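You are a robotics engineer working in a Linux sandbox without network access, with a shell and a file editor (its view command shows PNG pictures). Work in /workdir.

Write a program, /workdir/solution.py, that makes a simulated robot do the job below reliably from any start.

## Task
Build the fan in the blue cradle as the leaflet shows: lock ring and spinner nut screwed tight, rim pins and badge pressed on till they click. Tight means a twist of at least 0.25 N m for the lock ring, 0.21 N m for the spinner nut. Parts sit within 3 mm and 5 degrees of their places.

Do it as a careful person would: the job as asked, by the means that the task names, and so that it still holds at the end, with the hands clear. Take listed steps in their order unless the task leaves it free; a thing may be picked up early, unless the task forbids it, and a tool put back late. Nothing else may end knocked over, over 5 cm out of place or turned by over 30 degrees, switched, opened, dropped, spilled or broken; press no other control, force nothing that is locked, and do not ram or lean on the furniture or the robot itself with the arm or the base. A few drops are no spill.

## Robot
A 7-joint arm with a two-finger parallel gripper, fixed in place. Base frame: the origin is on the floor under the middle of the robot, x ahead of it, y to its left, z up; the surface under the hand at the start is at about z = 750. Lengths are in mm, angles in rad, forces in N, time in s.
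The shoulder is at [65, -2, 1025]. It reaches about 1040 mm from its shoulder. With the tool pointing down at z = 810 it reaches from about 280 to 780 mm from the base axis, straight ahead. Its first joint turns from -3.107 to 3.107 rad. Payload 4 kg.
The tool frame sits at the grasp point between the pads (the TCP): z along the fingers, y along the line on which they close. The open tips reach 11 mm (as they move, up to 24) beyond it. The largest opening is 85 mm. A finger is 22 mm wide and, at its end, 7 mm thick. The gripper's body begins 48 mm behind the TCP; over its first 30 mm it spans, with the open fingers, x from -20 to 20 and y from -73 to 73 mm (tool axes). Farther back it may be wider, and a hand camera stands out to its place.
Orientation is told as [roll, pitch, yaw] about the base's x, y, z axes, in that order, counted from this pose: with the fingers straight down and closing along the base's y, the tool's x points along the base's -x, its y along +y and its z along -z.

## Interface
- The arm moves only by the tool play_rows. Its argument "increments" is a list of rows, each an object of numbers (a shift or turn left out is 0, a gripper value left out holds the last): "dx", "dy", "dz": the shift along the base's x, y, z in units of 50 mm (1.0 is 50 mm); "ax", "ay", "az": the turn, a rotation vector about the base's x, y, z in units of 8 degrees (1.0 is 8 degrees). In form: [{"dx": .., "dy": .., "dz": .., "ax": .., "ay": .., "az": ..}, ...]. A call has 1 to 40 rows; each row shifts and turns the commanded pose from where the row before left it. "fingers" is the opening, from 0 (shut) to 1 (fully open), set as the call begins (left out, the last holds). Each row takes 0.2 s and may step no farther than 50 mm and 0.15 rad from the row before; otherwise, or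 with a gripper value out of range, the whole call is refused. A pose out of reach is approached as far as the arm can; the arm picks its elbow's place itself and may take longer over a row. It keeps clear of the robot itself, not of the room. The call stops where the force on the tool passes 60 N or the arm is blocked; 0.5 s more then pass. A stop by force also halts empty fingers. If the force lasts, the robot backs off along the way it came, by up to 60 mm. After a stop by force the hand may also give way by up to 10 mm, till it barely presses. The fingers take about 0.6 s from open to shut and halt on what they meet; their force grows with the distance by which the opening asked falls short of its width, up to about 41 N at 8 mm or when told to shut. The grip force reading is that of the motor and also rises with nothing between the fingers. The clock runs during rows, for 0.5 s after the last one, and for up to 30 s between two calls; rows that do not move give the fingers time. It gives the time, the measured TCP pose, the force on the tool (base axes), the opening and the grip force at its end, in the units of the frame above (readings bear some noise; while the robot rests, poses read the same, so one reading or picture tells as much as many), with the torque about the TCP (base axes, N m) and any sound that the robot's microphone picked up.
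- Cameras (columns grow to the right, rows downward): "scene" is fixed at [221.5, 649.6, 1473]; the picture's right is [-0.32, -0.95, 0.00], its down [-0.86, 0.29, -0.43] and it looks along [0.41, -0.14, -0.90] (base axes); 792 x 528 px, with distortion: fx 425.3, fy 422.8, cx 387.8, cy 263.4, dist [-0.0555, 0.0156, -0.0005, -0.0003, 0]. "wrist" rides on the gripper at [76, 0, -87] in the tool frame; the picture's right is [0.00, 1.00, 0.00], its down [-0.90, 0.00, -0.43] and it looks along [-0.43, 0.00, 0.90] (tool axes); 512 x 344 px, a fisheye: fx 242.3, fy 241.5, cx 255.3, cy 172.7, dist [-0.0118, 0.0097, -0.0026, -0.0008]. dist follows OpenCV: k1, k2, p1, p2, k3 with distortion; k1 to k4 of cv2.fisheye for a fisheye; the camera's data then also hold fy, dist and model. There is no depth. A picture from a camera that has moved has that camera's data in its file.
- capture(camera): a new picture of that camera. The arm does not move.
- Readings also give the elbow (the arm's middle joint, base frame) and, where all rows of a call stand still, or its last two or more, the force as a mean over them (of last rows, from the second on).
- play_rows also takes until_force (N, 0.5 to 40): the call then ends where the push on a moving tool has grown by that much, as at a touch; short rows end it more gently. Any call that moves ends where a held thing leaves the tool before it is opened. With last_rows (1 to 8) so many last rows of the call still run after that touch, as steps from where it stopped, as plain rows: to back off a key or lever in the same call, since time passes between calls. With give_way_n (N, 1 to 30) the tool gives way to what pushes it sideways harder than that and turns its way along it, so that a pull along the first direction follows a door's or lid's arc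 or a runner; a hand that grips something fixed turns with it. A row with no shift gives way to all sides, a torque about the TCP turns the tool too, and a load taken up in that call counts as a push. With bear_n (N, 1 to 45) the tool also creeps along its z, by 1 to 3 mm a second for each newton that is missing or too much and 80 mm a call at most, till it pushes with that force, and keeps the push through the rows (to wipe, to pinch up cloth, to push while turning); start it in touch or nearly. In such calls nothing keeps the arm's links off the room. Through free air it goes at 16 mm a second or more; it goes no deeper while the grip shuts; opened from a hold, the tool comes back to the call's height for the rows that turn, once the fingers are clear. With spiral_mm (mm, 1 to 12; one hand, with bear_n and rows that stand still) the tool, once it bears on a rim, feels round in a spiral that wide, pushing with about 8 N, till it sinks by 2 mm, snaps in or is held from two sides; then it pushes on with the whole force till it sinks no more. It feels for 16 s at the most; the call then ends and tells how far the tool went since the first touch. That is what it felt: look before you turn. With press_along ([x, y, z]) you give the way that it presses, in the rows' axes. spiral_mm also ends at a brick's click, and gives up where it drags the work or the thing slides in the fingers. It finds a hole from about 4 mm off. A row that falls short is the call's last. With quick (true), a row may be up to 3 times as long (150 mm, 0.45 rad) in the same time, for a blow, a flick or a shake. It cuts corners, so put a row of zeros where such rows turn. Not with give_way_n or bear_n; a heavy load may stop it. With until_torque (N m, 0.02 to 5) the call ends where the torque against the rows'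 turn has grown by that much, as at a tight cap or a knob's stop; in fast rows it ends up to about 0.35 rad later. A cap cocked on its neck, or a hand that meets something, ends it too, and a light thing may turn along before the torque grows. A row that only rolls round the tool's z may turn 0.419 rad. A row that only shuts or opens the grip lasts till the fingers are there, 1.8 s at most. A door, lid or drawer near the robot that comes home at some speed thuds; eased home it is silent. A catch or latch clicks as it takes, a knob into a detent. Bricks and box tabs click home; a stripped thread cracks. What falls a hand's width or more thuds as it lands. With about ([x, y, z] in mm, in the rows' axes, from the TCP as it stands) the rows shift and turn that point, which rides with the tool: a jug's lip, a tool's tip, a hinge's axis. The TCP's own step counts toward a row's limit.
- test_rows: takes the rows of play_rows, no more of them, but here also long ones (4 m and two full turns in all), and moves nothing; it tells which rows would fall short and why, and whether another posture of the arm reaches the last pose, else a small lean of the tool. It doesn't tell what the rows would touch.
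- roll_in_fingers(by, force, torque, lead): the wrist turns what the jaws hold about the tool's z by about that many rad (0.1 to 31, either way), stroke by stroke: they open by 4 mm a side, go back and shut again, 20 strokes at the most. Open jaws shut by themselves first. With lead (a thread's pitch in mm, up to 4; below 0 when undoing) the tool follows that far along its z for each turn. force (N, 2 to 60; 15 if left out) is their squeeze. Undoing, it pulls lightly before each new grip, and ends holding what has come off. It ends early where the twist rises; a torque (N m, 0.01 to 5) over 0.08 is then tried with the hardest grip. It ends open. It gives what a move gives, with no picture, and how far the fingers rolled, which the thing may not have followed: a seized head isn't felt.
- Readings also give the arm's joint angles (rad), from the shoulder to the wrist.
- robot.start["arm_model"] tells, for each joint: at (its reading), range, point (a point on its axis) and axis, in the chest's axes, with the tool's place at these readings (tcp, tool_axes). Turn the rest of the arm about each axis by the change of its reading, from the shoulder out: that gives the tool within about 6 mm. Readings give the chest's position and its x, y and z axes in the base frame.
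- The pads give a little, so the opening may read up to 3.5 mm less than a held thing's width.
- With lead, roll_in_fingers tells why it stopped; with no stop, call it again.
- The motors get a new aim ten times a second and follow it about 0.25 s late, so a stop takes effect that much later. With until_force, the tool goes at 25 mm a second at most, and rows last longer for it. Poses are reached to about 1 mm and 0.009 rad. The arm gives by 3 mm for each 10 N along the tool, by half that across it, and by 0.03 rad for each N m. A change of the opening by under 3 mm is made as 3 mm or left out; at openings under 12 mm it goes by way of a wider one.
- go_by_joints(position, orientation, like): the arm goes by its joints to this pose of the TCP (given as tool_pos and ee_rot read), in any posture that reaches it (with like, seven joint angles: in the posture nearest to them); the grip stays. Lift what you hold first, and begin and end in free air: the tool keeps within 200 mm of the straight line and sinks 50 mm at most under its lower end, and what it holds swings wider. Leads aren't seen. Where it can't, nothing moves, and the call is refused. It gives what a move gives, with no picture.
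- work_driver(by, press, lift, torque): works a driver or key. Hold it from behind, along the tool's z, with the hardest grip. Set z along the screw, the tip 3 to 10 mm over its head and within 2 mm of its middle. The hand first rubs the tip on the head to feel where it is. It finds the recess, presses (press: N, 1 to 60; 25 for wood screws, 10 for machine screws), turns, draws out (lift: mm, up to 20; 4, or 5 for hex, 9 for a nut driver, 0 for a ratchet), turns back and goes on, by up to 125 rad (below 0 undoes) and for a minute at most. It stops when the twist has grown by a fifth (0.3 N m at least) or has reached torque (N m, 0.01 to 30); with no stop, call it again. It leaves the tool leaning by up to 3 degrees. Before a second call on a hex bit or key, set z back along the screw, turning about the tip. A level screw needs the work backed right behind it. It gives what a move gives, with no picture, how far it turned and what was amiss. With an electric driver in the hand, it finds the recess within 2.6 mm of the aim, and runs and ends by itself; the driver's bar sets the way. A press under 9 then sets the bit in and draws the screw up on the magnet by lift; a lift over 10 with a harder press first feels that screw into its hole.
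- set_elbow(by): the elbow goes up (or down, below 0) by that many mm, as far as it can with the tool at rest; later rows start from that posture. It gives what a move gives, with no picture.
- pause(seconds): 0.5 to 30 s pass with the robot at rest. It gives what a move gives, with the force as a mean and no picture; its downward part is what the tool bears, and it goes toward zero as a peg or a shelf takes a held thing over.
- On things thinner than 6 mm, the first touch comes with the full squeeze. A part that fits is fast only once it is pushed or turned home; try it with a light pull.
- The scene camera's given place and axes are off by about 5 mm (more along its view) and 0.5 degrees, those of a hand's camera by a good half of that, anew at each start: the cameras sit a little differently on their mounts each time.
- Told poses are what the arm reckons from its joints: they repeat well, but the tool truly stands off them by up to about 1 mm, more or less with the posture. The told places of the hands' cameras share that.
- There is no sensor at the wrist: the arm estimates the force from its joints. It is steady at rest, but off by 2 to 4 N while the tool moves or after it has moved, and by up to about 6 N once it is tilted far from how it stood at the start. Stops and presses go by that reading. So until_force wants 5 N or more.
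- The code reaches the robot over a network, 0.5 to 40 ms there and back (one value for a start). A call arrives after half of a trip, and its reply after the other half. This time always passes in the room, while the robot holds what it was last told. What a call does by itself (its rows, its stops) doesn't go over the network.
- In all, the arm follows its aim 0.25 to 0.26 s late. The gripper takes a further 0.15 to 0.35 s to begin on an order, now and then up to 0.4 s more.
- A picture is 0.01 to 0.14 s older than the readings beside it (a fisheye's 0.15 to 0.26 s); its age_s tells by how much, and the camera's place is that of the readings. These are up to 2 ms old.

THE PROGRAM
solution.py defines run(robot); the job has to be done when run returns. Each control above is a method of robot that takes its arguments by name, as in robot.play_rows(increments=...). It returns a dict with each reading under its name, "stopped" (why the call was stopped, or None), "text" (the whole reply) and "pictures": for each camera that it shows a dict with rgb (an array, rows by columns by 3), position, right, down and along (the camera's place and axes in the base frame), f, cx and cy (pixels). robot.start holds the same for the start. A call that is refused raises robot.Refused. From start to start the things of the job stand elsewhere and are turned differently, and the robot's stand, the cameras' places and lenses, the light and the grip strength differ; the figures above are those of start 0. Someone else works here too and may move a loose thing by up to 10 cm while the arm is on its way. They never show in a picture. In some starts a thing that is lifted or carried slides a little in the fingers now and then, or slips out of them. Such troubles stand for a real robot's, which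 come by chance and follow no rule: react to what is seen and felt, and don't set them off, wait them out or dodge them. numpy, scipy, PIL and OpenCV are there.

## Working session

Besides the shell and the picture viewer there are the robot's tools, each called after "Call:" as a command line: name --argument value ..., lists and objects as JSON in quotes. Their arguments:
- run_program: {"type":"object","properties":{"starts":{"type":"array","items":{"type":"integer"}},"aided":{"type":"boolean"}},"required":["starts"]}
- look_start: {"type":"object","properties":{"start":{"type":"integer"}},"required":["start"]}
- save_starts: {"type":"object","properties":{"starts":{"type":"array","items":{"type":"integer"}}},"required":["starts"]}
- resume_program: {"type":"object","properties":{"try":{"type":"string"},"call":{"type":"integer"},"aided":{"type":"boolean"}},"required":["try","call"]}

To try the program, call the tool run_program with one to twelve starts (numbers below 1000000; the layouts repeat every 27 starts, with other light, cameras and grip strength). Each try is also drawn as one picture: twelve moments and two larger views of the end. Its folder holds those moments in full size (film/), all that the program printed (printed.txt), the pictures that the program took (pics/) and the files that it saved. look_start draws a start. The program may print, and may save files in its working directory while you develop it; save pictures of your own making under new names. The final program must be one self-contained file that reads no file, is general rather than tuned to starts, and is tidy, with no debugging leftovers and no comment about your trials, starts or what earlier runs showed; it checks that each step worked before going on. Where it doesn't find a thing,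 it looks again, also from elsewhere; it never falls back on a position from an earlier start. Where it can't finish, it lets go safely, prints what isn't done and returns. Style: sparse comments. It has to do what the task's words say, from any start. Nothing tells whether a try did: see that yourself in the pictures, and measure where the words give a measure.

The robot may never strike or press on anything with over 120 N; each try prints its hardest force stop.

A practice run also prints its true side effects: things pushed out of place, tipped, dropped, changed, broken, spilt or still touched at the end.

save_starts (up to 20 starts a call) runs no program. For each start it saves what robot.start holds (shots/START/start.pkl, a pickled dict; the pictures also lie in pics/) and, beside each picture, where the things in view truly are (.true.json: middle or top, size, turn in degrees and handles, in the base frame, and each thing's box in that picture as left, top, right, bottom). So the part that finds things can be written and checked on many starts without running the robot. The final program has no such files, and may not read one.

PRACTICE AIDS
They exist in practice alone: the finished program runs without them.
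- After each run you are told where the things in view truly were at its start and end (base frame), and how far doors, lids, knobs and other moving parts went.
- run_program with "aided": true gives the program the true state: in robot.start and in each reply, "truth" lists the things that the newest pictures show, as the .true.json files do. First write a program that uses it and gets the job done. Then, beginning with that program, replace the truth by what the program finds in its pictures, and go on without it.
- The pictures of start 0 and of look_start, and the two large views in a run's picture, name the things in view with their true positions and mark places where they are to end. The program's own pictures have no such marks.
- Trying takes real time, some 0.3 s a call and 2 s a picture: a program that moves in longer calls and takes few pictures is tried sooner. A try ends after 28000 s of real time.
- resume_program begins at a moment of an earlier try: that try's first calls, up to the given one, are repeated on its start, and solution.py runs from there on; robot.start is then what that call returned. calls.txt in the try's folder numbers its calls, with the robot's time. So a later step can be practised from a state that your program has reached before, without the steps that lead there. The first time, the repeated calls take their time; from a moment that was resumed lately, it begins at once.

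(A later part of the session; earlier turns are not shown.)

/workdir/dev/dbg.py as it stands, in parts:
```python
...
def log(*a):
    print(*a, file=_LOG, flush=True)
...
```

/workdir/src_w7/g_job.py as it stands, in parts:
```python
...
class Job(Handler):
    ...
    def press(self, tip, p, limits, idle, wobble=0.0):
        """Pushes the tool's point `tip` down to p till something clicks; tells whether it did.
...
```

```bash
cd /workdir && for s in 50; do echo "=== $s"; awk '/>> STEP fit_pin/{f=1} f' runs/056_start$s/log.txt | grep -E "STEP|PRESS|^press|  fit |TROUBLE|heard: [^s]|seek|END rim|END small front|END dish" | grep -v "^rack_pin" | sed -E 's/ +/ /g' | cut -c1-620 | head -44; done; grep -E "END (rim|small front|dish|fan)" runs/056_start58/log.txt; ls runs/056_start58 | head -20
```

```text
=== 50
>> STEP fit_pin1 t 1216.8
 fit rim pin at [-170.6 84. 16.1] d[-0.28 -0.31 -0. ] r[0. 0. 0.] q0.90 -> s65
 fit front guard at [ 0.4 0.2 110.2] d[-0.01 -0.06 0.03] r[0. 0. 0.] q0.96 -> s66
press([-9.44 -0. 26.94] [100.3 55.1 114.2] ((-2.50 2.50 6 6.50) (30 14 13 9.50)) 0.30) -> True [0.0s]
 PRESS idle 0 -0.2,-0.3,7.5:1,-1,4 0.5,-0.8,7.0:1,-1,6 0.8,-1.1,6.2:2,-1,7 1.7,-2.1,5.2:2,-2,7 2.2,-1.8,4.4:1,-2,7 3.4,-2.5,3.4:1,-3,8 4.4,-3.1,0.9:2,-2,6 5.0,-3.0,-0.0:-0,-2,7 5.4,-2.9,-0.4:-2,-2,9 5.5,-3.1,-0.4:-2,-1,10 5.5,-3.0,-0.8:-2,-1,11 5.7,-2.8,-1.0:-2,-1,12 5.8,-2.8,-1.5:-3,-1,14 5.8,-2.9,-1.8:-4,-1,16 5.9,-2.8,-2.1:-4,-1,16 6.1,-2.5,-2.7:-5,-1,18 6.2,-2.8,-7.1:-3,-1,17
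>> STEP fit_pin2 t 1258.6
 fit rim pin at [-170. 50.9 15.9] d[ 0.19 0. -0.05] r[0. 0. 0.] q1.00 -> s67
 fit front guard at [ 0.7 0.5 110.3] d[0.28 0.25 0.1 ] r[0. 0. 0.] q0.66 -> s68
press([ 4.94 0. 26.23] [-96.9 59.6 114. ] ((-2.50 2.50 6 6.50) (30 14 13 9.50)) 0.70) -> False [0.1s]
 PRESS idle 1 1.2,-0.3,7.0:1,-1,5 1.6,-0.1,6.7:2,-1,6 1.6,-0.9,5.9:2,-0,8 2.6,-0.5,4.3:4,0,8 3.7,-0.8,3.4:3,0,10 5.5,-0.6,1.8:5,1,10 6.3,-0.5,-0.3:5,1,9 6.6,-0.7,-0.7:3,1,10 7.0,-1.2,-1.6:5,1,11 7.1,-1.4,-1.8:6,1,13 7.5,-1.5,-2.4:6,2,16 7.1,-2.1,-2.8:6,2,17 6.7,-2.1,-3.6:6,1,19 6.7,-2.4,-4.4:6,1,21 6.7,-2.5,-4.7:7,2,21 6.4,-2.4,-5.1:6,0,22 6.5,-2.4,-5.2:6,0,23 6.2,-2.4,-5.5:6,1,24 6.0,-2.7,-5.8:6,1,26 6.0,-2.8,-6.0:6,2,28 6.0,-2.8,-6.1:6,2,28 5.9,-2.7,-6.6:7,2,30 5.9,-2.7,-7.1:7,3,31
press([ 0. 0. 23.84] [-100.3 61.7 124.9] ((3 4) (50 16)) 0.70 2.58) -> False [0.2s]
 PRESS idle 1 -0.5,-0.1,7.9:-2,-0,1 -0.3,-0.5,7.2:-2,-1,1 -0.4,-0.7,6.8:-2,-0,4 -0.4,-0.6,5.3:-2,1,4 1.1,-1.0,3.2:-1,1,4 1.7,-0.1,2.4:-3,-0,4 3.0,-1.6,2.2:-2,-1,6 3.0,-1.6,2.1:-2,-1,8 2.4,-2.1,1.8:-2,-1,10 3.7,-0.4,1.2:0,-1,12 6.4,-4.6,0.2:0,-4,13 4.3,-4.2,0.1:3,0,18 4.7,-3.0,0.1:2,-4,18 5.0,-4.7,-0.5:-1,-2,19 4.7,-5.1,-0.6:7,1,23 5.1,-4.9,-0.9:4,-5,23 5.2,-5.5,-1.0:1,-1,24 5.2,-5.7,-1.1:7,2,26 5.5,-5.7,-1.3:5,-4,26 5.9,-6.3,-1.6:3,0,28 6.0,-6.6,-1.7:9,2,31 6.6,-6.3,-3.1:6,-4,28 6.9,-6.8,-3.4:4,-1,30 7.0,-7.3,-3.3:10,2,34 7.6,-7.4,-3.9:8,-5,32 8.2,-8.5,-4.3:5,-2,33 8.3,-8.7,-4.5:11,1,37 8.7,-8.9,-4.8:11,-4,37 8.9
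 fit rim pin at [-96.7 59.3 119.1] d[ 0.15 -0.33 0.03] r[0. 0. 0.] q0.87 -> s69
fit_pin() TROUBLE a pin did not click
>> STEP fit_pin2 t 1359.3
 fit rim pin at [-170.8 16.3 16. ] d[-0.54 0.07 -0.08] r[0. 0. 0.] q1.00 -> s70
 fit front guard at [ -0.4 -0.9 110.2] d[-0.82 -1.19 0.03] r[0. 0. 0.] q0.82 -> s71
press([-4.46 0. 26.2 ] [ -2.9 -114.9 114.4] ((-2.50 2.50 6 6.50) (30 14 13 9.50)) -0.30) -> True [0.0s]
 PRESS idle -0 0.1,0.6,6.9:0,-1,3 0.7,0.5,5.9:1,-1,3 1.4,0.3,5.1:2,-1,3 3.2,0.1,2.8:3,-1,3 4.8,-0.1,1.3:3,-1,3 4.9,-0.2,-0.4:1,-2,5 5.1,-0.2,-0.6:-1,-2,5 5.1,-0.2,-1.0:-1,-3,8 5.0,0.0,-1.6:-1,-4,9 5.1,-0.0,-2.3:-0,-3,11 5.2,0.1,-2.8:-1,-4,13 5.0,-0.1,-6.5:1,-2,11
>> STEP fit_pin3 t 1397.2
 fit rim pin at [-170.4 -85.6 15.9] d[-0.24 -0.23 -0.08] r[0. 0. 0.] q1.00 -> s72
 fit front guard at [ 1.4 -0.5 110.2] d[ 0.98 -0.82 0.08] r[0. 0. 0.] q1.00 -> s73
press([-5.03 -0. 26.36] [ 3.8 113.4 114.1] ((-2.50 2.50 6 6.50) (30 14 13 9.50)) 0.80) -> True [0.0s]
 PRESS idle 1 0.8,-0.1,8.1:1,1,4 1.8,-0.3,7.3:2,2,5 2.2,-0.0,6.4:2,1,5 3.1,-0.4,5.7:3,1,6 4.3,-0.5,4.1:3,1,6 5.4,-0.6,2.6:3,2,6 5.7,-0.7,2.2:1,2,8 5.6,-0.7,0.1:1,2,8 6.1,-0.6,-0.1:-0,3,10 6.2,-0.6,-0.3:-1,4,11 6.2,-0.5,-0.8:-0,3,14 6.3,-0.6,-1.1:-0,5,16 6.3,-0.6,-1.7:-0,4,17 6.3,-0.6,-2.0:-0,5,18 6.7,-0.8,-2.3:-0,5,21 6.8,-0.9,-2.5:-1,6,21 6.8,-0.9,-2.8:-0,6,22 6.8,-0.9,-7.4:0,4,17
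>> STEP fit_pin4 t 1438.8
 fit rim pin at [-170.3 -51.2 16. ] d[-0.08 -0.1 -0.02] r[0. 0. 0.] q0.78 -> s74
 fit front guard at [ 0.4 -0.2 110.2] d[ 0.05 -0.44 0.03] r[0. 0. 0.] q0.79 -> s75
press([ 4.65 -0. 26.59] [-99.5 -55. 114.1] ((-2.50 2.50 6 6.50) (30 14 13 9.50)) -0.80) -> False [0.0s]
 PRESS idle -1 0.1,0.0,8.1:2,-1,4 0.5,0.0,7.6:3,-2,7 0.5,-0.2,6.6:5,-2,9
press([ 4.65 -0. 26.59] [-98.6 -55.9 114.1] ((-2.50 2.50 6 6.50) (30 14 13 9.50)) 0.20) -> False [0.1s]
 PRESS idle 0 -0.5,-0.3,8.0:0,-2,4 -0.6,-0.2,7.4:1,-3,7 -0.3,-0.4,6.6:2,-3,8 -0.0,-0.6,4.7:1,-4,8 1.3,-0.7,3.7:1,-4,7 2.7,-0.9,2.0:2,-4,9 4.3,-1.5,0.9:2,-4,10 6.0,-0.8,-0.9:3,-3,10 6.4,-0.8,-1.4:4,-4,12 6.6,-0.9,-1.8:4,-4,14 6.8,-0.9,-2.2:5,-4,16 7.0,-0.7,-3.0:6,-5,19 6.3,-0.8,-3.5:6,-5,20 5.8,-0.7,-3.9:6,-5,20 5.6,-0.7,-4.2:5,-5,22 5.7,-0.7,-4.3:6,-5,22 5.7,-0.7,-4.6:6,-5,24 5.4,-0.7,-4.9:7,-6,26 5.4,-0.7,-5.2:7,-6,28 5.4,-0.7,-5.3:7,-6,28 5.4,-0.9,-5.8:8,-6,29 5.1,-1.1,-7.1:7,-6,29 4.9,-0.9,-7.7:6,-5,27 4.8,-1.0,-8.1:6,-6,29 4.7,-0.9,-8.5:6,-6,30 4.6,-0.8,-8.8:7,-6,32
 #787 play1 {'fingers': 0.16} t1485.3 p[379.0, 352.8, 894.0] f[-0.6, 0.25, -2.09] m[0.03, -0.09, 0.09] q[0.9, 0.5, 0.2] w14.4 g0.0 heard: thud
press([ 0. 0. 23.84] [-102.1 -57.9 125.1] ((3 4) (50 16)) 0.60 2.58) -> False [0.0s]
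 PRESS idle 1 -0.4,0.4,7.1:-1,0,1 0.0,0.4,5.9:-0,0,1 -0.3,0.4,4.3:-0,0,0 -0.0,0.4,2.7:0,-0,-0 -0.1,0.5,0.8:1,0,-0 -0.1,0.2,-0.5:0,-0,0 -0.1,0.1,-2.3:0,-0,-0 0.2,0.3,-3.7:1,-1,1 -0.3,0.5,-5.9:0,-0,0 0.0,0.3,-7.2:-0,-1,1 0.4,0.0,-8.1:-0,-1,2 0.4,-0.1,-10.5:-0,-2,2 0.2,0.2,-11.1:-1,-1,3 0.3,0.2,-11.2:0,-2,6 5.5,0.2,-13.8:-0,-2,3 6.2,-0.4,-14.6:1,-3,5
 fit rim pin at [-98.9 -55.3 119.2] d[-0.21 0.58 0. ] r[0. 0. 0.] q0.07 -> s76
seek(rim pin@[-98.6 -55.9 119.1]y74t0) -> None [1.4s]
fit_pin() TROUBLE a pin did not click
>> STEP fit_pin4 t 1527.3
 fit rim pin at [-170.4 -17. 15.9] d[ 0.06 -0.16 -0.04] r[0. 0. 0.] q1.00 -> s77
 fit front guard at [ 0.4 -2.1 110.1] d[ 0. -2.36 -0.03] r[0. 0. 0.] q0.90 -> s78
press([-9.88 0. 26.1 ] [ 97.9 -61.1 114.4] ((-2.50 2.50 6 6.50) (30 14 13 9.50)) -0.10) -> False [0.1s]
 PRESS idle -0 1.2,0.2,7.6:1,0,3 1.4,0.3,7.1:3,0,4 1.7,0.6,6.5:3,1,5 2.5,1.3,5.5:3,1,5 3.2,1.3,5.1:3,1,6 4.0,1.0,3.9:3,2,5 5.6,1.0,2.4:2,1,6 5.9,1.0,1.6:0,-0,8 5.7,1.2,-0.1:-1,0,8 6.0,1.2,-0.2:-1,1,10 5.9,1.0,-0.7:-2,0,11 5.9,1.0,-1.0:-3,0,12 6.4,1.2,-1.4:-2,-0,14 6.5,1.2,-1.7:-2,-1,16 6.9,1.2,-2.1:-2,-1,17 8.1,0.9,-2.8:-2,-1,18 8.9,1.1,-3.5:0,-1,18 9.2,1.1,-3.8:-1,-1,20 9.4,1.0,-4.0:-1,-2,21 9.6,0.9,-4.3:-2,-2,22 9.7,0.8,-4.5:-1,-2,23 10.0,0.9,-4.8:-1,-3,23 10.0,0.8,-4.9:-0,-2,24 10.2,0.8,-5.0:-1,-2,25 10.4,0.7,-5.2:-1,-2,26 10.4,0.6,-5.4:-1,-2,26 10.9,0.6,-5.8:-1,-2,27 11.1,0.6,-6.1:-1,-3,28 11.3,0.5,-6.6:-1,-3
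press([ 0. 0. 23.84] [101.3 -63.3 125.4] ((3 4) (50 16)) 0.50 2.62) -> False [0.2s]
 PRESS idle 0 -0.1,-0.0,8.4:-0,0,0 0.0,-0.1,6.8:-1,0,0 0.2,-0.1,6.5:-1,0,3 0.8,0.6,6.1:0,1,4 0.9,0.9,2.9:0,0,2 0.8,1.0,2.2:0,-0,3 5.9,-0.9,1.7:2,-0,4 6.8,-0.5,1.6:2,-1,6 7.3,-0.4,1.5:1,-1,6 7.2,-0.6,1.4:2,-1,7 7.3,-0.2,0.7:2,-1,9 8.5,0.9,0.0:-1,-2,12 7.3,-1.2,0.0:-2,1,12 8.0,0.1,0.4:3,-0,14 9.0,1.4,-0.4:-3,-3,16 8.5,-0.2,-0.3:-1,1,17 8.9,0.3,-0.3:3,-1,17 9.6,1.1,-0.9:-4,-3,21 9.4,-0.4,-0.9:-2,0,22 9.8,1.1,-0.8:3,-1,22 10.2,1.2,-1.3:-5,-4,24 10.2,0.1,-1.3:-2,1,25 10.4,0.7,-1.5:3,-0,25 10.6,1.0,-1.7:-3,-3,27 10.4,0.0,-1.9:-1,0,27 10.9,1.0,-2.2:2,-1,28 11.3,1.6,-2.4:-3,-3,30 11.0,1.0,-2.7:-1,1,31 11.1,1.8,-3.0:3,0,3
   END fan motor [-0.4  1.4 73. ] 135.0 0
   END dished rear guard [-0.4  1.4 92. ] -46.0 0
   END small front guard [  0.3   2.2 142. ] 74.0 0
   END rim pin [ 99.1  57.6 114. ] 73.0 0
   END rim pin [  0.6 116.  114. ] 29.0 0
   END rim pin [-95.4  60.6 120. ] 21.0 20
   END rim pin [-100.   -54.7  114. ] -166.0 0
   END rim pin [ 98.  -56.9 114. ] 162.0 0
   END rim pin [  -0.8 -112.4  114. ] 152.0 0
calls.txt
ck_clear_way.pkl
ck_fit_front_guard.pkl
ck_fit_motor.pkl
ck_fit_pin1.pkl
ck_fit_pin2.pkl
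ck_fit_pin3.pkl
ck_fit_pin4.pkl
ck_fit_pin5.pkl
ck_fit_rear_guard.pkl
ck_rack_pins.pkl
ck_screw_onlockring.pkl
ck_screw_onspinnernut.pkl
ck_slide_onimpeller.pkl
ck_slide_onshaftcollar.pkl
ck_survey.pkl
film
film.png
log.txt
pics
```

```bash
cd /workdir && cat > dev/lat.py <<'EOF'
import sys,glob,re,pickle
import numpy as np
rows=[]
for pre in sys.argv[1:]:
  for f in sorted(glob.glob(f'runs/{pre}*/log.txt')):
    L=open(f).read().split('\n')
    for i,l in enumerate(L):
        if l.startswith('press(') and ('(30 14' in l or ' 28.00 ' in l or 'GRIP' in l) and L[i+1].strip().startswith('PRESS'):
            idle=float(L[i+1].split()[2])
            pts=np.array([[float(x) for x in re.split('[,:]',t)] for t in L[i+1].split()[3:]])
            ok='-> True' in l
            hole=np.array(re.findall(r'\[([^\]]*)\]',l)[1].split(),float)
            a=np.arctan2(hole[1],hole[0]); lug=int(round((np.degrees(a)-30)/60))%6
            c,s=np.cos(a),np.sin(a)
            P=pts[:-1] if ok else pts
            for p in P:
                rows.append((lug,p[5]-idle,c*p[3]-s*p[4],s*p[3]+c*p[4],p[0],p[1],ok,p[2]))
R=np.array(rows)
print('lug(deg)  then per push band: fx fy (cradle axes) | radial tang pos')
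for lug in range(6):
    out=[]
    for lo,hi in ((0,7),(9,13),(13,17),(17,23)):
        m=(R[:,0]==lug)&(R[:,1]>=lo)&(R[:,1]<hi)&(R[:,6]==1)&((R[:,7]<1)|(lo==0))
        if m.sum(): out.append('%4.1f %4.1f (%3.1f) |%4.1f %4.1f'%(*R[m][:,2:4].mean(0),R[m][:,2:4].std(0).mean(),*R[m][:,4:6].mean(0)))
    print(30+60*lug,'  ::  '.join(out))
EOF
python dev/lat.py 052 056; grep -h "^survey\|find_cradle" runs/056*/log.txt | head -5; grep -h "STEP" runs/056_start65/log.txt
```

```text
lug(deg)  then per push band: fx fy (cradle axes) | radial tang pos
30  1.6 -0.1 (1.3) | 2.4 -1.3  ::  -0.6 -2.2 (1.7) | 6.1 -2.4  ::  -1.8 -2.5 (1.7) | 6.5 -2.6  ::  -2.8 -3.1 (2.0) | 6.8 -2.7
90  0.2  1.3 (1.3) | 2.7 -0.6  ::  -1.6 -1.4 (1.8) | 5.6 -0.8  ::  -2.8 -1.8 (1.9) | 5.8 -0.8  ::  -3.7 -0.3 (2.1) | 6.2 -0.9
150 -1.8  0.2 (1.5) | 2.2 -0.1  ::  -2.5  0.3 (1.5) | 5.9 -0.6  ::  -3.2  1.0 (1.7) | 6.1 -1.0  ::  -5.0  2.1 (1.8) | 7.2 -2.3
210 -1.9 -0.2 (1.5) | 1.2 -0.0  ::  -4.1  1.1 (1.4) | 6.0 -1.1  ::  -5.2  0.6 (1.5) | 6.7 -0.8  ::  -6.2 -1.4 (1.0) | 6.9 -0.8
270 -1.8 -0.9 (1.7) | 2.7 -0.1  ::  -3.7  1.1 (1.7) | 5.5 -0.6  ::  -5.0  1.0 (1.8) | 5.8 -0.8  ::  -5.8  0.9 (1.9) | 5.9 -0.3
330  1.2 -0.8 (1.5) | 2.4  0.6  ::  -2.9  0.7 (1.5) | 5.3  1.2  ::  -3.7  0.4 (1.4) | 5.4  1.0  ::  -3.9 -0.1 (1.3) | 6.3  0.8
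find_cradle() -> cradle@[410.  400.1 750. ]y44t0 [1.2s]
survey() -> None [12.0s]
find_cradle() -> cradle@[475.  195.1 750. ]y0t0 [1.2s]
survey() -> None [11.6s]
find_cradle() -> cradle@[415. 465. 750.]y48t0 [3.6s]
>> STEP survey t 0.0
>> STEP rack_pins t 53.3
>> STEP fit_motor t 479.7
>> STEP rack_pins t 515.3
>> STEP clear_way t 518.5
>> STEP fit_rear_guard t 537.6
>> STEP screw_onlockring t 574.5
>> STEP slide_onshaftcollar t 819.1
>> STEP slide_onimpeller t 862.4
>> STEP screw_onspinnernut t 917.4
>> STEP screw_onspinnernut t 1116.0
>> STEP screw_onspinnernut t 1188.5
>> STEP screw_onspinnernut t 1192.8
>> STEP screw_onspinnernut t 1195.2
```

```bash
cd /workdir && awk '/>> STEP screw_onspinner/{f=1} f' runs/056_start65/log.txt | grep -E "roll|#" | sed -E 's/ +/ /g' | cut -c1-330 | sed -n '10,26p'; cat dev/spy.py 2>/dev/null | head -70; cat dev/build.sh dev/x15.py
```

```text
 #485 play1 t932.9 p[410.4, 394.9, 917.1] f[0.6, -0.4, 0.5] m[-0.02, -0.05, 0.16] q[0.8, 0.6, -0.1] w30.0 g41.9 
 #486 play10 {'until_force': 6.0} t935.4 p[410.7, 395.1, 907.7] f[-0.2, -0.7, 4.0] m[-0.08, 0.18, 0.12] q[0.8, 0.6, -0.1] w30.0 g42.1 
 #487 roll {'by': 31.0, 'force': 20, 'lead': np.float64(1.25), 'torque': 0.42} t1000.2 p[411.2, 395.4, 905.2] f[1.31, -0.46, 0.35] m[-0.08, 0.28, 0.07] q[1.2, 0.7, 0.7] w44.8 g0.1 fingers rolled: 16.232 | strokes: 6
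 #488 roll {'by': 31.0, 'force': 20, 'lead': np.float64(1.25), 'torque': 0.42} t1065.0 p[411.7, 395.6, 905.8] f[1.98, -0.74, -0.06] m[0.08, 0.27, 0.06] q[1.5, 1.3, 1.8] w45.2 g0.0 fingers rolled: 7.103 | strokes: 8
 #489 roll {'by': 31.0, 'force': 20, 'lead': np.float64(1.25), 'torque': 0.42} t1082.4 p[390.4, 401.8, 898.4] f[-1.23, -0.39, 0.69] m[-0.1, 0.18, 0.05] q[1.5, 0.9, 1.2] w0.0 g33.5 fingers rolled: 0.0 | strokes: 0 | stopped: the grip shut on nothing
 #490 roll {'by': -12.0, 'force': 20, 'lead': np.float64(-1.25)} t1084.4 p[389.4, 401.9, 897.9] f[-1.28, -0.37, 0.84] m[-0.12, 0.18, 0.05] q[1.5, 0.9, 1.2] w0.0 g34.1 fingers rolled: 0.0 | strokes: 0 | stopped: the jaws are shut, and hold nothing
 #491 roll {'by': 31.0, 'force': 20, 'lead': np.float64(1.25), 'torque': 0.42} t1086.4 p[388.5, 402.0, 897.4] f[-1.39, -0.36, 0.9] m[-0.12, 0.18, 0.06] q[1.5, 0.9, 1.2] w0.0 g33.7 fingers rolled: 0.0 | strokes: 0 | stopped: the jaws are shut, and hold nothing
 #492 roll {'by': -12.0, 'force': 20, 'lead': np.float64(-1.25)} t1088.4 p[387.7, 401.9, 897.1] f[-1.36, -0.33, 0.89] m[-0.12, 0.16, 0.06] q[1.5, 0.9, 1.2] w0.0 g33.7 fingers rolled: 0.0 | strokes: 0 | stopped: the jaws are shut, and hold nothing
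 #493 roll {'by': 31.0, 'force': 20, 'lead': np.float64(1.25), 'torque': 0.42} t1090.4 p[387.2, 402.0, 896.9] f[-1.32, -0.32, 0.85] m[-0.11, 0.18, 0.06] q[1.5, 0.9, 1.2] w0.0 g34.4 fingers rolled: 0.0 | strokes: 0 | stopped: the jaws are shut, and hold nothing
 #494 roll {'by': -12.0, 'force': 20, 'lead': np.float64(-1.25)} t1092.4 p[387.0, 402.0, 896.6] f[-1.05, -0.57, 1.11] m[-0.12, 0.15, 0.06] q[1.5, 0.9, 1.2] w0.0 g33.5 fingers rolled: 0.0 | strokes: 0 | stopped: the jaws are shut, and hold nothing
 #495 roll {'by': 31.0, 'force': 20, 'lead': np.float64(1.25), 'torque': 0.42} t1094.4 p[386.9, 402.0, 896.5] f[-0.89, -0.89, 1.12] m[-0.12, 0.16, 0.05] q[1.5, 0.9, 1.2] w0.0 g33.6 fingers rolled: 0.0 | strokes: 0 | stopped: the jaws are shut, and hold nothing
 #496 roll {'by': -12.0, 'force': 20, 'lead': np.float64(-1.25)} t1096.4 p[386.9, 402.0, 896.5] f[-0.99, -0.97, 1.08] m[-0.12, 0.16, 0.04] q[1.5, 0.9, 1.2] w0.0 g33.9 fingers rolled: 0.0 | strokes: 0 | stopped: the jaws are shut, and hold nothing
 #497 roll {'by': 31.0, 'force': 20, 'lead': np.float64(1.25), 'torque': 0.42} t1098.4 p[386.9, 402.0, 896.5] f[-1.02, -1.0, 1.08] m[-0.12, 0.16, 0.06] q[1.5, 0.9, 1.2] w0.0 g32.9 fingers rolled: 0.0 | strokes: 0 | stopped: the jaws are shut, and hold nothing
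 #498 roll {'by': -12.0, 'force': 20, 'lead': np.float64(-1.25)} t1100.4 p[386.9, 402.0, 896.5] f[-1.04, -0.97, 1.06] m[-0.12, 0.16, 0.04] q[1.5, 0.9, 1.2] w0.0 g33.5 fingers rolled: 0.0 | strokes: 0 | stopped: the jaws are shut, and hold nothing
 #499 roll {'by': 31.0, 'force': 20, 'lead': np.float64(1.25), 'torque': 0.42} t1102.5 p[386.9, 402.0, 896.5] f[-1.09, -0.93, 1.07] m[-0.12, 0.17, 0.05] q[1.5, 0.9, 1.2] w0.0 g33.2 fingers rolled: 0.0 | strokes: 0 | stopped: the jaws are shut, and hold nothing
 #500 roll {'by': -12.0, 'force': 20, 'lead': np.float64(-1.25)} t1104.5 p[386.9, 402.0, 896.5] f[-1.11, -0.79, 1.07] m[-0.11, 0.17, 0.05] q[1.5, 0.9, 1.2] w0.0 g33.7 fingers rolled: 0.0 | strokes: 0 | stopped: the jaws are shut, and hold nothing
 #501 roll {'by': 31.0, 'force': 20, 'lead': np.float64(1.25), 'torque': 0.42} t1106.5 p[386.9, 402.1, 896.5] f[-1.12, -0.7, 1.07] m[-0.12, 0.17, 0.05] q[1.5, 0.9, 1.2] w0.0 g34.1 fingers rolled: 0.0 | strokes: 0 | stopped: the jaws are shut, and hold nothing
#!/bin/bash
# usage: build.sh [experiment.py ...]
cd /workdir
cat src/*.py > dev/lib.py
if [ -n "$1" ]; then cat src/*.py dev/dbg.py "$@" > solution.py; else cp dev/lib.py solution.py; fi
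python -m py_compile solution.py
def run(robot):
    job = restore(robot, '052_start46', 'fit_pin5'); arm = job.arm; arm.note(robot.start); arm.resync()
    job.attempt(job.fit_pin)
```

```bash
cd /workdir && for d in runs/052* runs/056*; do echo -n "$(basename $d) "; grep -E " roll " $d/log.txt | head -7 | sed -E 's/.* p\[([^]]*)\].* q\[([^]]*)\].*rolled: ([0-9.]*) \| strokes: ([0-9]*).*/\2 r\3\/\4;/; s/, / /g' | tr '\n' ' '; echo; done; sed -n 1,75p dev/dbg.py; grep -E "^ *(485|486|487|488)" runs/056_start65/calls.txt | cut -c1-300
```

```text
052_start40 1.4 0.7 0.8 r16.232/6; 1.4 0.7 0.8 r12.566/5; 1.2 0.6 0.4 r8.762/5; 1.5 0.7 0.9 r16.232/6; 1.5 0.7 0.9 r12.566/5; 1.3 0.6 0.6 r8.762/5; 
052_start41 0.7 0.7 1.1 r16.406/6; 0.7 0.7 1.1 r12.566/5; 0.4 0.6 0.7 r8.762/5; 0.8 0.8 1.4 r16.232/6; 0.8 0.8 1.4 r12.566/5; 0.7 0.6 1.0 r8.762/5; 
052_start42 1.1 0.8 0.9 r16.406/6; 1.0 0.8 0.8 r12.566/5; 0.8 0.7 0.5 r8.762/5; 1.1 0.7 1.0 r16.406/6; 1.1 0.7 1.0 r15.708/6; 0.9 0.6 0.6 r5.62/4; 
052_start43 1.4 0.7 0.8 r16.232/6; 1.5 0.7 0.8 r12.566/5; 1.2 0.6 0.4 r8.762/5; 1.6 0.7 1.1 r16.057/6; 1.6 0.7 1.0 r12.566/5; 1.4 0.6 0.7 r8.762/5; 
052_start44 1.6 0.7 0.7 r16.232/6; 1.6 0.7 0.7 r12.566/5; 1.4 0.7 0.3 r8.779/5; 1.7 0.8 1.0 r16.057/6; 1.6 0.7 0.7 r12.392/5; 1.4 0.6 0.5 r8.762/5; 
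052_start45 1.0 0.8 0.8 r16.406/6; 1.0 0.8 0.8 r12.566/5; 0.8 0.7 0.5 r8.762/5; 1.0 0.7 0.8 r16.057/6; 1.0 0.7 0.8 r12.566/5; 0.5 0.6 0.0 r9.442/6; 
052_start46 1.6 0.8 0.8 r16.057/6; 1.7 0.8 0.9 r12.566/5; 1.5 0.7 0.5 r8.762/5; 1.6 0.7 0.8 r16.232/6; 1.6 0.7 0.8 r12.566/5; 1.4 0.6 0.4 r8.762/5; 
052_start47 1.2 0.9 0.7 r16.057/6; 1.2 0.9 0.6 r12.392/5; 1.1 0.8 0.3 r8.762/5; 1.2 0.8 0.6 r15.882/6; 1.2 0.8 0.6 r15.708/6; 0.8 0.8 -0.2 r6.301/5; 
056_start48 1.2 0.8 0.7 r15.882/6; 1.2 0.8 0.7 r12.566/5; 1.1 0.7 0.4 r8.762/5; 1.2 0.7 0.7 r15.882/6; 1.2 0.7 0.6 r15.708/6; 1.1 0.6 0.4 r5.62/4; 
056_start49 1.1 0.8 1.0 r16.406/6; 1.0 0.8 1.0 r12.566/5; 0.8 0.6 0.6 r8.762/5; 1.1 0.7 1.1 r16.057/6; 1.1 0.7 1.1 r12.566/5; 0.9 0.6 0.8 r8.727/5; 
056_start50 1.2 0.9 0.6 r15.882/6; 1.2 0.9 0.6 r12.566/5; 1.1 0.8 0.3 r8.762/5; 1.2 0.8 0.6 r15.882/6; 1.2 0.8 0.5 r12.566/5; 0.8 0.8 -0.2 r9.442/6; 
056_start51 1.4 0.7 0.9 r16.406/6; 1.4 0.8 0.9 r12.566/5; 1.1 0.6 0.4 r8.762/5; 1.5 0.7 1.0 r16.406/6; 1.5 0.7 1.0 r12.566/5; 1.2 0.6 0.6 r8.762/5; 
056_start52 0.9 0.9 0.7 r15.882/6; 0.9 0.9 0.6 r12.392/5; 0.8 0.9 0.4 r8.744/5; 0.9 0.8 0.6 r15.882/6; 0.9 0.8 0.6 r15.708/6; 0.5 0.8 -0.1 r6.301/5; 
056_start53 
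056_start58 1.3 0.8 0.7 r16.232/6; 1.3 0.8 0.7 r12.566/5; 1.1 0.7 0.4 r8.762/5; 1.3 0.7 0.8 r16.232/6; 1.2 0.7 0.7 r12.566/5; 1.1 0.7 0.4 r8.762/5; 
056_start62 1.0 0.8 0.8 r16.057/6; 1.0 0.8 0.8 r12.566/5; 0.9 0.7 0.5 r8.866/5; 1.1 0.7 1.0 r16.406/6; 1.1 0.7 1.0 r15.708/6; 0.9 0.6 0.5 r5.62/4; 
056_start64 1.1 0.8 0.8 r15.882/6; 1.1 0.8 0.7 r12.566/5; 0.9 0.7 0.4 r8.762/5; 1.0 0.7 0.7 r16.057/6; 1.0 0.7 0.7 r12.566/5; 0.9 0.7 0.5 r8.866/5; 
056_start65 1.2 0.8 0.7 r16.232/6; 1.2 0.8 0.7 r12.566/5; 1.1 0.7 0.4 r8.762/5; 1.2 0.7 0.7 r16.232/6; 1.5 1.3 1.8 r7.103/8; 1.5 0.9 1.2 r0.0/0; 1.5 0.9 1.2 r0.0/0; 
056_start66 1.4 0.7 0.8 r16.232/6; 1.4 0.7 0.8 r12.566/5; 1.2 0.7 0.4 r8.762/5; 1.5 0.7 0.9 r16.232/6; 1.5 0.7 1.0 r12.566/5; 1.3 0.6 0.5 r8.762/5; 


# ==== dev helpers
import pickle as _pk, time as _time, json as _json, os as _os, traceback as _tb
np.set_printoptions(precision=2, suppress=True, linewidth=200)
_LOG = open('log.txt', 'w')
def log(*a):
    print(*a, file=_LOG, flush=True)
def dump(name, obj):
    _pk.dump(obj, open(name + '.pkl', 'wb'))
_KEYS = ('time', 'tool_pos', 'ee_rot', 'force', 'wrist_torque', 'width', 'grip_force', 'joint angles', 'elbow', 'chest position', 'chest axes', 'truth')
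class Spy:
    def __init__(self, robot, n=0):
        self._r, self.n, self.start, self.Refused = robot, n, robot.start, robot.Refused
        self.truth = robot.start.get('truth'); self.last = robot.start
    def __getattr__(self, name):
        f = getattr(self._r, name)
        def call(**k):
            self.n += 1
            try: r = f(**k)
            except self.Refused as e:
                log(f'  #{self.n} {name} REFUSED {e}'); raise
            if r.get('truth'): self.truth = r['truth']
            if 'tool_pos' in r: self.last = r
            extra = [l for l in r['text'].split('\n') if l.split(':')[0] not in _KEYS and not l.startswith(('mean force', 'picture', 'wrist', 'scene', 'joints allow'))]
            opts = {a: (round(b, 2) if isinstance(b, float) else b) for a, b in k.items() if a not in ('increments', 'like', 'position', 'orientation')}
            if name != 'capture' and (name != 'pause' or extra):
                log(f"  #{self.n} {name[:4]}{len(k.get('increments', ''))or''} {opts or ''} t{r.get('time')} p{r.get('tool_pos')} f{r.get('mean force', r.get('force'))} m{r.get('wrist_torque')} q{[round(x, 1) for x in r.get('joint angles', [])[:3]]} w{r.get('width')} g{r.get('grip_force')}", ' | '.join(extra)[:400])
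            return r
        return call
_KINDS = {k.name: k for k in list(globals().values()) if isinstance(k, Kind)}
class _P(_pk.Pickler):
    def persistent_id(self, o):
        if isinstance(o, Kind): return o.name
        if isinstance(o, Spy): return '@robot'
class _U(_pk.Unpickler):
    def persistent_load(self, i): return self.robot if i == '@robot' else _KINDS[i]
    def find_class(self, m, n): return globals()[n] if n in globals() and isinstance(globals()[n], type) else super().find_class(m, n)
def _flat(o, seen):
    if isinstance(o, Kind): return ('@kind', o.name)
    if isinstance(o, Spy): return ('@robot',)
    if isinstance(o, View): return None
    if isinstance(o, tuple) and o and o[0] is Trouble: return ('@mishaps',)
    if type(o).__name__ in globals() and hasattr(o, '__dict__') and not isinstance(o, np.ndarray):
        if id(o) not in seen:
            seen[id(o)] = None; seen[id(o)] = (type(o).__name__, {k: _flat(v, seen) for k, v in o.__dict__.items()})
        return ('@obj', id(o))
    if isinstance(o, list): return [_flat(v, seen) for v in o]
    if isinstance(o, dict): return {k: _flat(v, seen) for k, v in o.items() if k not in ('pictures',) and not isinstance(k, Kind)}
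    return o
def checkpoint(job, name):
    seen = {}; root = _flat(job, seen)
    dump('ck_' + name, (root, seen, job.robot.n, job.robot.last['time'])); log(f'== checkpoint {name} call {job.robot.n} t={job.robot.last["time"]}')
def restore(robot, folder, name):
    root, seen, n, t = _pk.load(open(f'/workdir/runs/{folder}/ck_{name}.pkl', 'rb'))
    spy = Spy(robot, n); objs = {i: object.__new__(globals()[c]) for i, (c, _) in seen.items()}
    def un(o):
        if isinstance(o, tuple) and o and isinstance(o[0], str):
            if o[0] == '@kind': return _KINDS[o[1]]
            if o[0] == '@robot': return spy
            if o[0] == '@mishaps': return Trouble, robot.Refused
            if o[0] == '@obj': return objs[o[1]]
        if isinstance(o, list): return [un(v) for v in o]
        if isinstance(o, dict): return {k: un(v) for k, v in o.items()}
        return o
    for i, (c, d) in seen.items(): objs[i].__dict__.update(un(d))
    log('restored', name, n, t, robot.start.get('time'))
    return un(root)
_shot = [0]
def snap(view, items, tag, scale=2):
    im = cv2.resize(np.clip(view.rgb[..., ::-1], 0, 255).astype(np.uint8), None, fx=scale, fy=scale, interpolation=cv2.INTER_CUBIC)
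    for pieces, p, R in items:
        m = edge_matches(view, pieces, p, R, 2)
        for a, b in zip(view.project(m[:, :3] @ R.T + p), m):
            ok = b[7] > .5 and abs((a - b[3:5]) @ b[5:7]) < .9
485 932.9 s play_rows
486 935.4 s play_rows
487 1000.2 s roll_in_fingers
488 1065.0 s roll_in_fingers
```

```bash
cd /workdir && awk '/>> STEP fit_motor/{f=1} f' runs/056_start53/log.txt | sed -E 's/ +/ /g; s/ m\[[^]]*\]//' | cut -c1-200 | head -64
```

```text
>> STEP fit_motor t 469.3
plan(motor@[ 123.8 -372.3 0. ]y-249t0 (([ 0. 0. 10.]) ([ 0. 0. 10.]))) -> (grip(side 75 lean 0 cost 0.0) ([ 0. 0. 10.])) [0.0s]
 #284 play1 {'fingers': 0.59} t470.5 p[250.7, 303.6, 833.0] f[-0.49, 0.44, 1.09] q[0.9, 0.7, -0.3] w50.6 g0.0 
 #285 play14 t474.6 p[545.7, -30.3, 878.7] f[0.0, 0.1, 0.9] q[-0.3, 0.6, -0.3] w50.6 g0.0 
 #286 set_ {'by': 200} t475.4 p[545.7, -30.2, 878.6] f[0.0, 0.0, 0.9] q[-0.3, 0.6, -0.3] w50.6 g0.1 out of reach, approached as far as the arm can: row 1
 seen motor@[ 122.9 -372.9 0. ]y-249t0 q0.69 moved [-0.86 -0.68]
plan(motor@[ 122.9 -372.9 0. ]y-249t0 (([ 0. 0. 10.]) ([ 0. 0. 10.]))) -> (grip(side 75 lean 0 cost 0.0) ([ 0. 0. 10.])) [0.0s]
 #289 play1 t478.0 p[544.3, -33.6, 860.3] f[-1.2, 0.2, 1.3] q[-0.3, 0.6, -0.3] w50.6 g0.2 
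 #290 play8 {'until_force': 7} t480.1 p[544.3, -32.2, 838.4] f[0.2, -0.5, 3.0] q[-0.2, 0.7, -0.3] w50.6 g0.2 
 #291 play1 {'fingers': 0.0} t481.4 p[544.5, -32.4, 838.4] f[0.66, -0.43, 3.36] q[-0.2, 0.7, -0.3] w27.2 g47.3 
 #292 play3 t482.5 p[543.8, -32.4, 878.8] f[-0.6, 0.5, -1.9] q[-0.3, 0.6, -0.3] w27.2 g46.3 
 #293 play11 t485.2 p[420.7, 339.4, 892.0] f[-1.5, -1.0, -4.0] q[0.6, 0.6, -0.2] w26.9 g46.6 
 fit motor at [ 1.1 -0.2 53.7] d[ 1.17 -0.26 0.12] r[-0.06 -0.45 0.31] q0.58 -> s36
 check_hold motor -> True changed 0.8 
 HOLD motor truth-believed (tool) [-0.2 0.2 0.7] tilt 0 vs 0 
 #296 play1 t487.0 p[421.0, 340.3, 878.3] f[-0.4, -0.8, -2.7] q[0.6, 0.6, -0.2] w26.9 g47.6 
 #297 play27 {'until_force': 8} t489.4 p[420.2, 340.1, 872.1] f[-1.0, -0.9, -1.5] q[0.6, 0.6, -0.2] w26.9 g46.9 stopped in row 9: the force on the tool changed by as much as was asked; the commanded p
 #298 play1 t490.1 p[420.8, 340.7, 878.2] f[0.1, -0.1, -5.1] q[0.6, 0.6, -0.2] w26.9 g47.0 
 #299 play1 t490.8 p[422.5, 340.8, 876.9] f[-0.6, 0.5, -4.3] q[0.6, 0.6, -0.2] w26.9 g46.6 
 #300 play27 {'until_force': 8} t492.9 p[421.7, 341.1, 872.4] f[-1.8, 0.5, -1.8] q[0.6, 0.6, -0.2] w26.9 g46.7 stopped in row 8: the force on the tool changed by as much as was asked; the commanded po
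 #301 play1 t493.7 p[423.2, 340.8, 878.2] f[1.0, 0.9, -3.5] q[0.6, 0.6, -0.2] w26.9 g46.8 
 #302 play1 t494.4 p[421.5, 341.4, 878.2] f[1.1, 0.1, -3.1] q[0.6, 0.6, -0.2] w26.9 g47.0 
 #303 play27 {'until_force': 8} t496.6 p[420.7, 341.5, 872.4] f[0.0, -0.2, -0.6] q[0.6, 0.6, -0.2] w26.9 g46.9 stopped in row 8: the force on the tool changed by as much as was asked; the commanded po
 #304 play1 t497.4 p[421.5, 341.0, 878.6] f[2.4, -1.0, -1.8] q[0.6, 0.6, -0.2] w26.9 g46.9 
 #305 play1 t498.1 p[420.2, 339.7, 877.9] f[1.7, 0.0, -0.7] q[0.6, 0.6, -0.2] w26.9 g46.7 
 #306 play27 {'until_force': 8} t500.7 p[420.8, 340.4, 872.0] f[1.2, 1.3, 0.7] q[0.6, 0.6, -0.2] w26.9 g46.5 stopped in row 10: the force on the tool changed by as much as was asked; the commanded pos
 #307 play1 t501.4 p[420.1, 339.8, 878.5] f[1.3, 0.4, -0.9] q[0.6, 0.6, -0.2] w26.9 g47.4 
 #308 play1 t502.1 p[419.7, 338.9, 878.1] f[1.1, 0.2, -1.7] q[0.6, 0.6, -0.2] w26.9 g46.7 
 #309 play27 {'until_force': 8} t504.8 p[420.5, 339.8, 871.9] f[1.2, 0.2, -1.4] q[0.6, 0.6, -0.2] w26.9 g47.7 stopped in row 11: the force on the tool changed by as much as was asked; the commanded po
 #310 play1 t505.5 p[420.2, 338.8, 878.4] f[0.5, 0.1, -2.2] q[0.6, 0.6, -0.2] w26.9 g46.2 
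 #311 play1 t506.2 p[423.2, 339.9, 878.2] f[0.2, 0.1, -2.8] q[0.6, 0.6, -0.2] w26.9 g46.7 
 #312 play27 {'until_force': 8} t508.7 p[421.9, 340.9, 872.2] f[-2.3, -0.5, -1.3] q[0.6, 0.6, -0.2] w26.9 g46.3 stopped in row 10: the force on the tool changed by as much as was asked; the commanded 
 #313 play1 t509.5 p[422.6, 339.5, 878.3] f[0.5, -0.3, -3.3] q[0.6, 0.6, -0.2] w26.9 g46.7 
 #314 play1 t510.2 p[423.0, 340.6, 877.9] f[0.1, 0.4, -2.9] q[0.6, 0.6, -0.2] w26.9 g47.4 
 #315 play27 {'until_force': 8} t512.7 p[422.5, 341.6, 872.3] f[-0.6, -0.5, -2.4] q[0.6, 0.6, -0.2] w26.9 g46.9 stopped in row 10: the force on the tool changed by as much as was asked; the commanded 
 #316 play1 t513.4 p[423.8, 340.5, 878.2] f[0.5, -1.0, -4.6] q[0.6, 0.6, -0.2] w26.9 g46.5 
 #317 play1 t514.1 p[421.4, 341.8, 877.8] f[-0.3, -0.8, -1.8] q[0.6, 0.6, -0.2] w26.9 g46.8 
 #318 play27 {'until_force': 8} t516.5 p[422.1, 341.5, 872.0] f[1.5, 0.4, 0.5] q[0.6, 0.6, -0.2] w26.9 g46.9 stopped in row 9: the force on the tool changed by as much as was asked; the commanded pose
 #319 play1 t517.2 p[421.7, 342.0, 878.7] f[0.4, -0.5, -2.2] q[0.6, 0.6, -0.2] w26.9 g46.4 
 #320 play1 t517.9 p[418.1, 342.4, 877.3] f[0.8, 1.0, -3.4] q[0.6, 0.6, -0.2] w26.9 g46.8 
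 #321 play27 {'until_force': 8} t519.7 p[418.9, 341.9, 875.0] f[-0.2, 0.5, -0.2] q[0.6, 0.6, -0.2] w26.9 g46.6 stopped in row 6: the force on the tool changed by as much as was asked; the commanded po
 #322 play1 t520.4 p[418.7, 342.0, 878.9] f[-0.3, -0.4, -1.7] q[0.6, 0.6, -0.2] w26.9 g47.0 
 #323 play1 t521.1 p[418.3, 341.0, 878.3] f[0.2, 0.6, -0.8] q[0.6, 0.6, -0.2] w26.9 g47.1 
 #324 play27 {'until_force': 8} t523.1 p[418.7, 340.6, 874.8] f[-1.0, 0.1, -0.3] q[0.6, 0.6, -0.2] w26.9 g47.1 stopped in row 7: the force on the tool changed by as much as was asked; the commanded po
 #325 play1 t523.8 p[417.6, 340.2, 878.0] f[-1.5, 0.5, -3.4] q[0.6, 0.6, -0.2] w26.9 g46.8 
 #326 play1 t524.5 p[418.3, 339.0, 877.9] f[-0.7, -0.6, -2.0] q[0.6, 0.6, -0.2] w26.9 g47.2 
 #327 play27 {'until_force': 8} t526.4 p[418.7, 339.3, 875.1] f[-0.6, -0.9, -1.0] q[0.6, 0.6, -0.2] w26.9 g46.5 stopped in row 7: the force on the tool changed by as much as was asked; the commanded p
 #328 play1 t527.1 p[418.5, 339.0, 877.9] f[-1.4, -1.1, -3.0] q[0.6, 0.6, -0.2] w26.9 g46.6 
 #329 play1 t527.8 p[420.7, 337.8, 877.3] f[-1.9, -0.3, -1.7] q[0.6, 0.6, -0.2] w26.9 g46.7 
 #330 play27 {'until_force': 8} t529.9 p[421.1, 338.2, 873.8] f[-1.0, -0.5, 1.0] q[0.6, 0.6, -0.2] w26.9 g46.8 stopped in row 8: the force on the tool changed by as much as was asked; the commanded po
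 #331 play1 t530.6 p[420.2, 337.6, 878.6] f[-0.7, 0.4, -1.9] q[0.6, 0.6, -0.2] w26.9 g46.9 
 #332 play1 t531.3 p[422.1, 339.1, 878.2] f[0.2, 2.0, -2.0] q[0.6, 0.6, -0.2] w26.9 g47.0 
 #333 play27 {'until_force': 8} t533.6 p[422.4, 339.2, 873.1] f[1.2, 0.7, -0.6] q[0.6, 0.6, -0.2] w26.9 g46.4 stopped in row 9: the force on the tool changed by as much as was asked; the commanded pos
 #334 play1 t534.3 p[422.4, 339.0, 878.3] f[0.6, 0.8, -3.8] q[0.6, 0.6, -0.2] w26.9 g47.3 
lower([ 0. 0. 10.] 27) -> False [0.1s]
fit_motor() TROUBLE the motor did not go into the cradle
 #336 play5 {'until_force': 12} t536.8 p[421.7, 338.4, 898.6] f[-0.6, 0.3, -3.8] q[0.6, 0.6, -0.2] w26.9 g46.7 
 #337 play11 t539.7 p[543.3, -32.5, 859.0] f[0.3, 0.7, -2.6] q[-0.3, 0.6, -0.3] w26.9 g46.7 
 #338 set_ {'by': 200} t541.1 p[543.6, -32.6, 858.7] f[-0.3, 0.5, -2.7] q[-0.1, 0.6, -0.0] w26.9 g47.1 out of reach, approached as far as the arm can: row 1
 #339 play18 {'until_force': 5} t544.8 p[544.0, -32.7, 840.3] f[1.2, -0.2, -1.4] q[-0.1, 0.6, -0.0] w26.9 g46.9 stopped in row 16: the force on the tool changed by as much as was asked; the commanded 
 #340 play1 {'fingers': 0.34} t546.2 p[544.1, -32.8, 840.3] f[1.04, 0.41, 0.63] q[-0.1, 0.6, -0.0] w29.1 g0.1 
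 #341 play1 {'fingers': 0.59} t547.3 p[544.0, -32.8, 840.3] f[1.16, 0.78, 1.13] q[-0.1, 0.6, -0.0] w49.9 g0.0 
 #342 play3 t548.6 p[543.5, -32.5, 880.5] f[0.6, 0.0, 0.7] q[-0.1, 0.6, -0.0] w49.9 g0.0 
put_down([ 122.9 -372.9 0. ]) -> None [0.0s]
```

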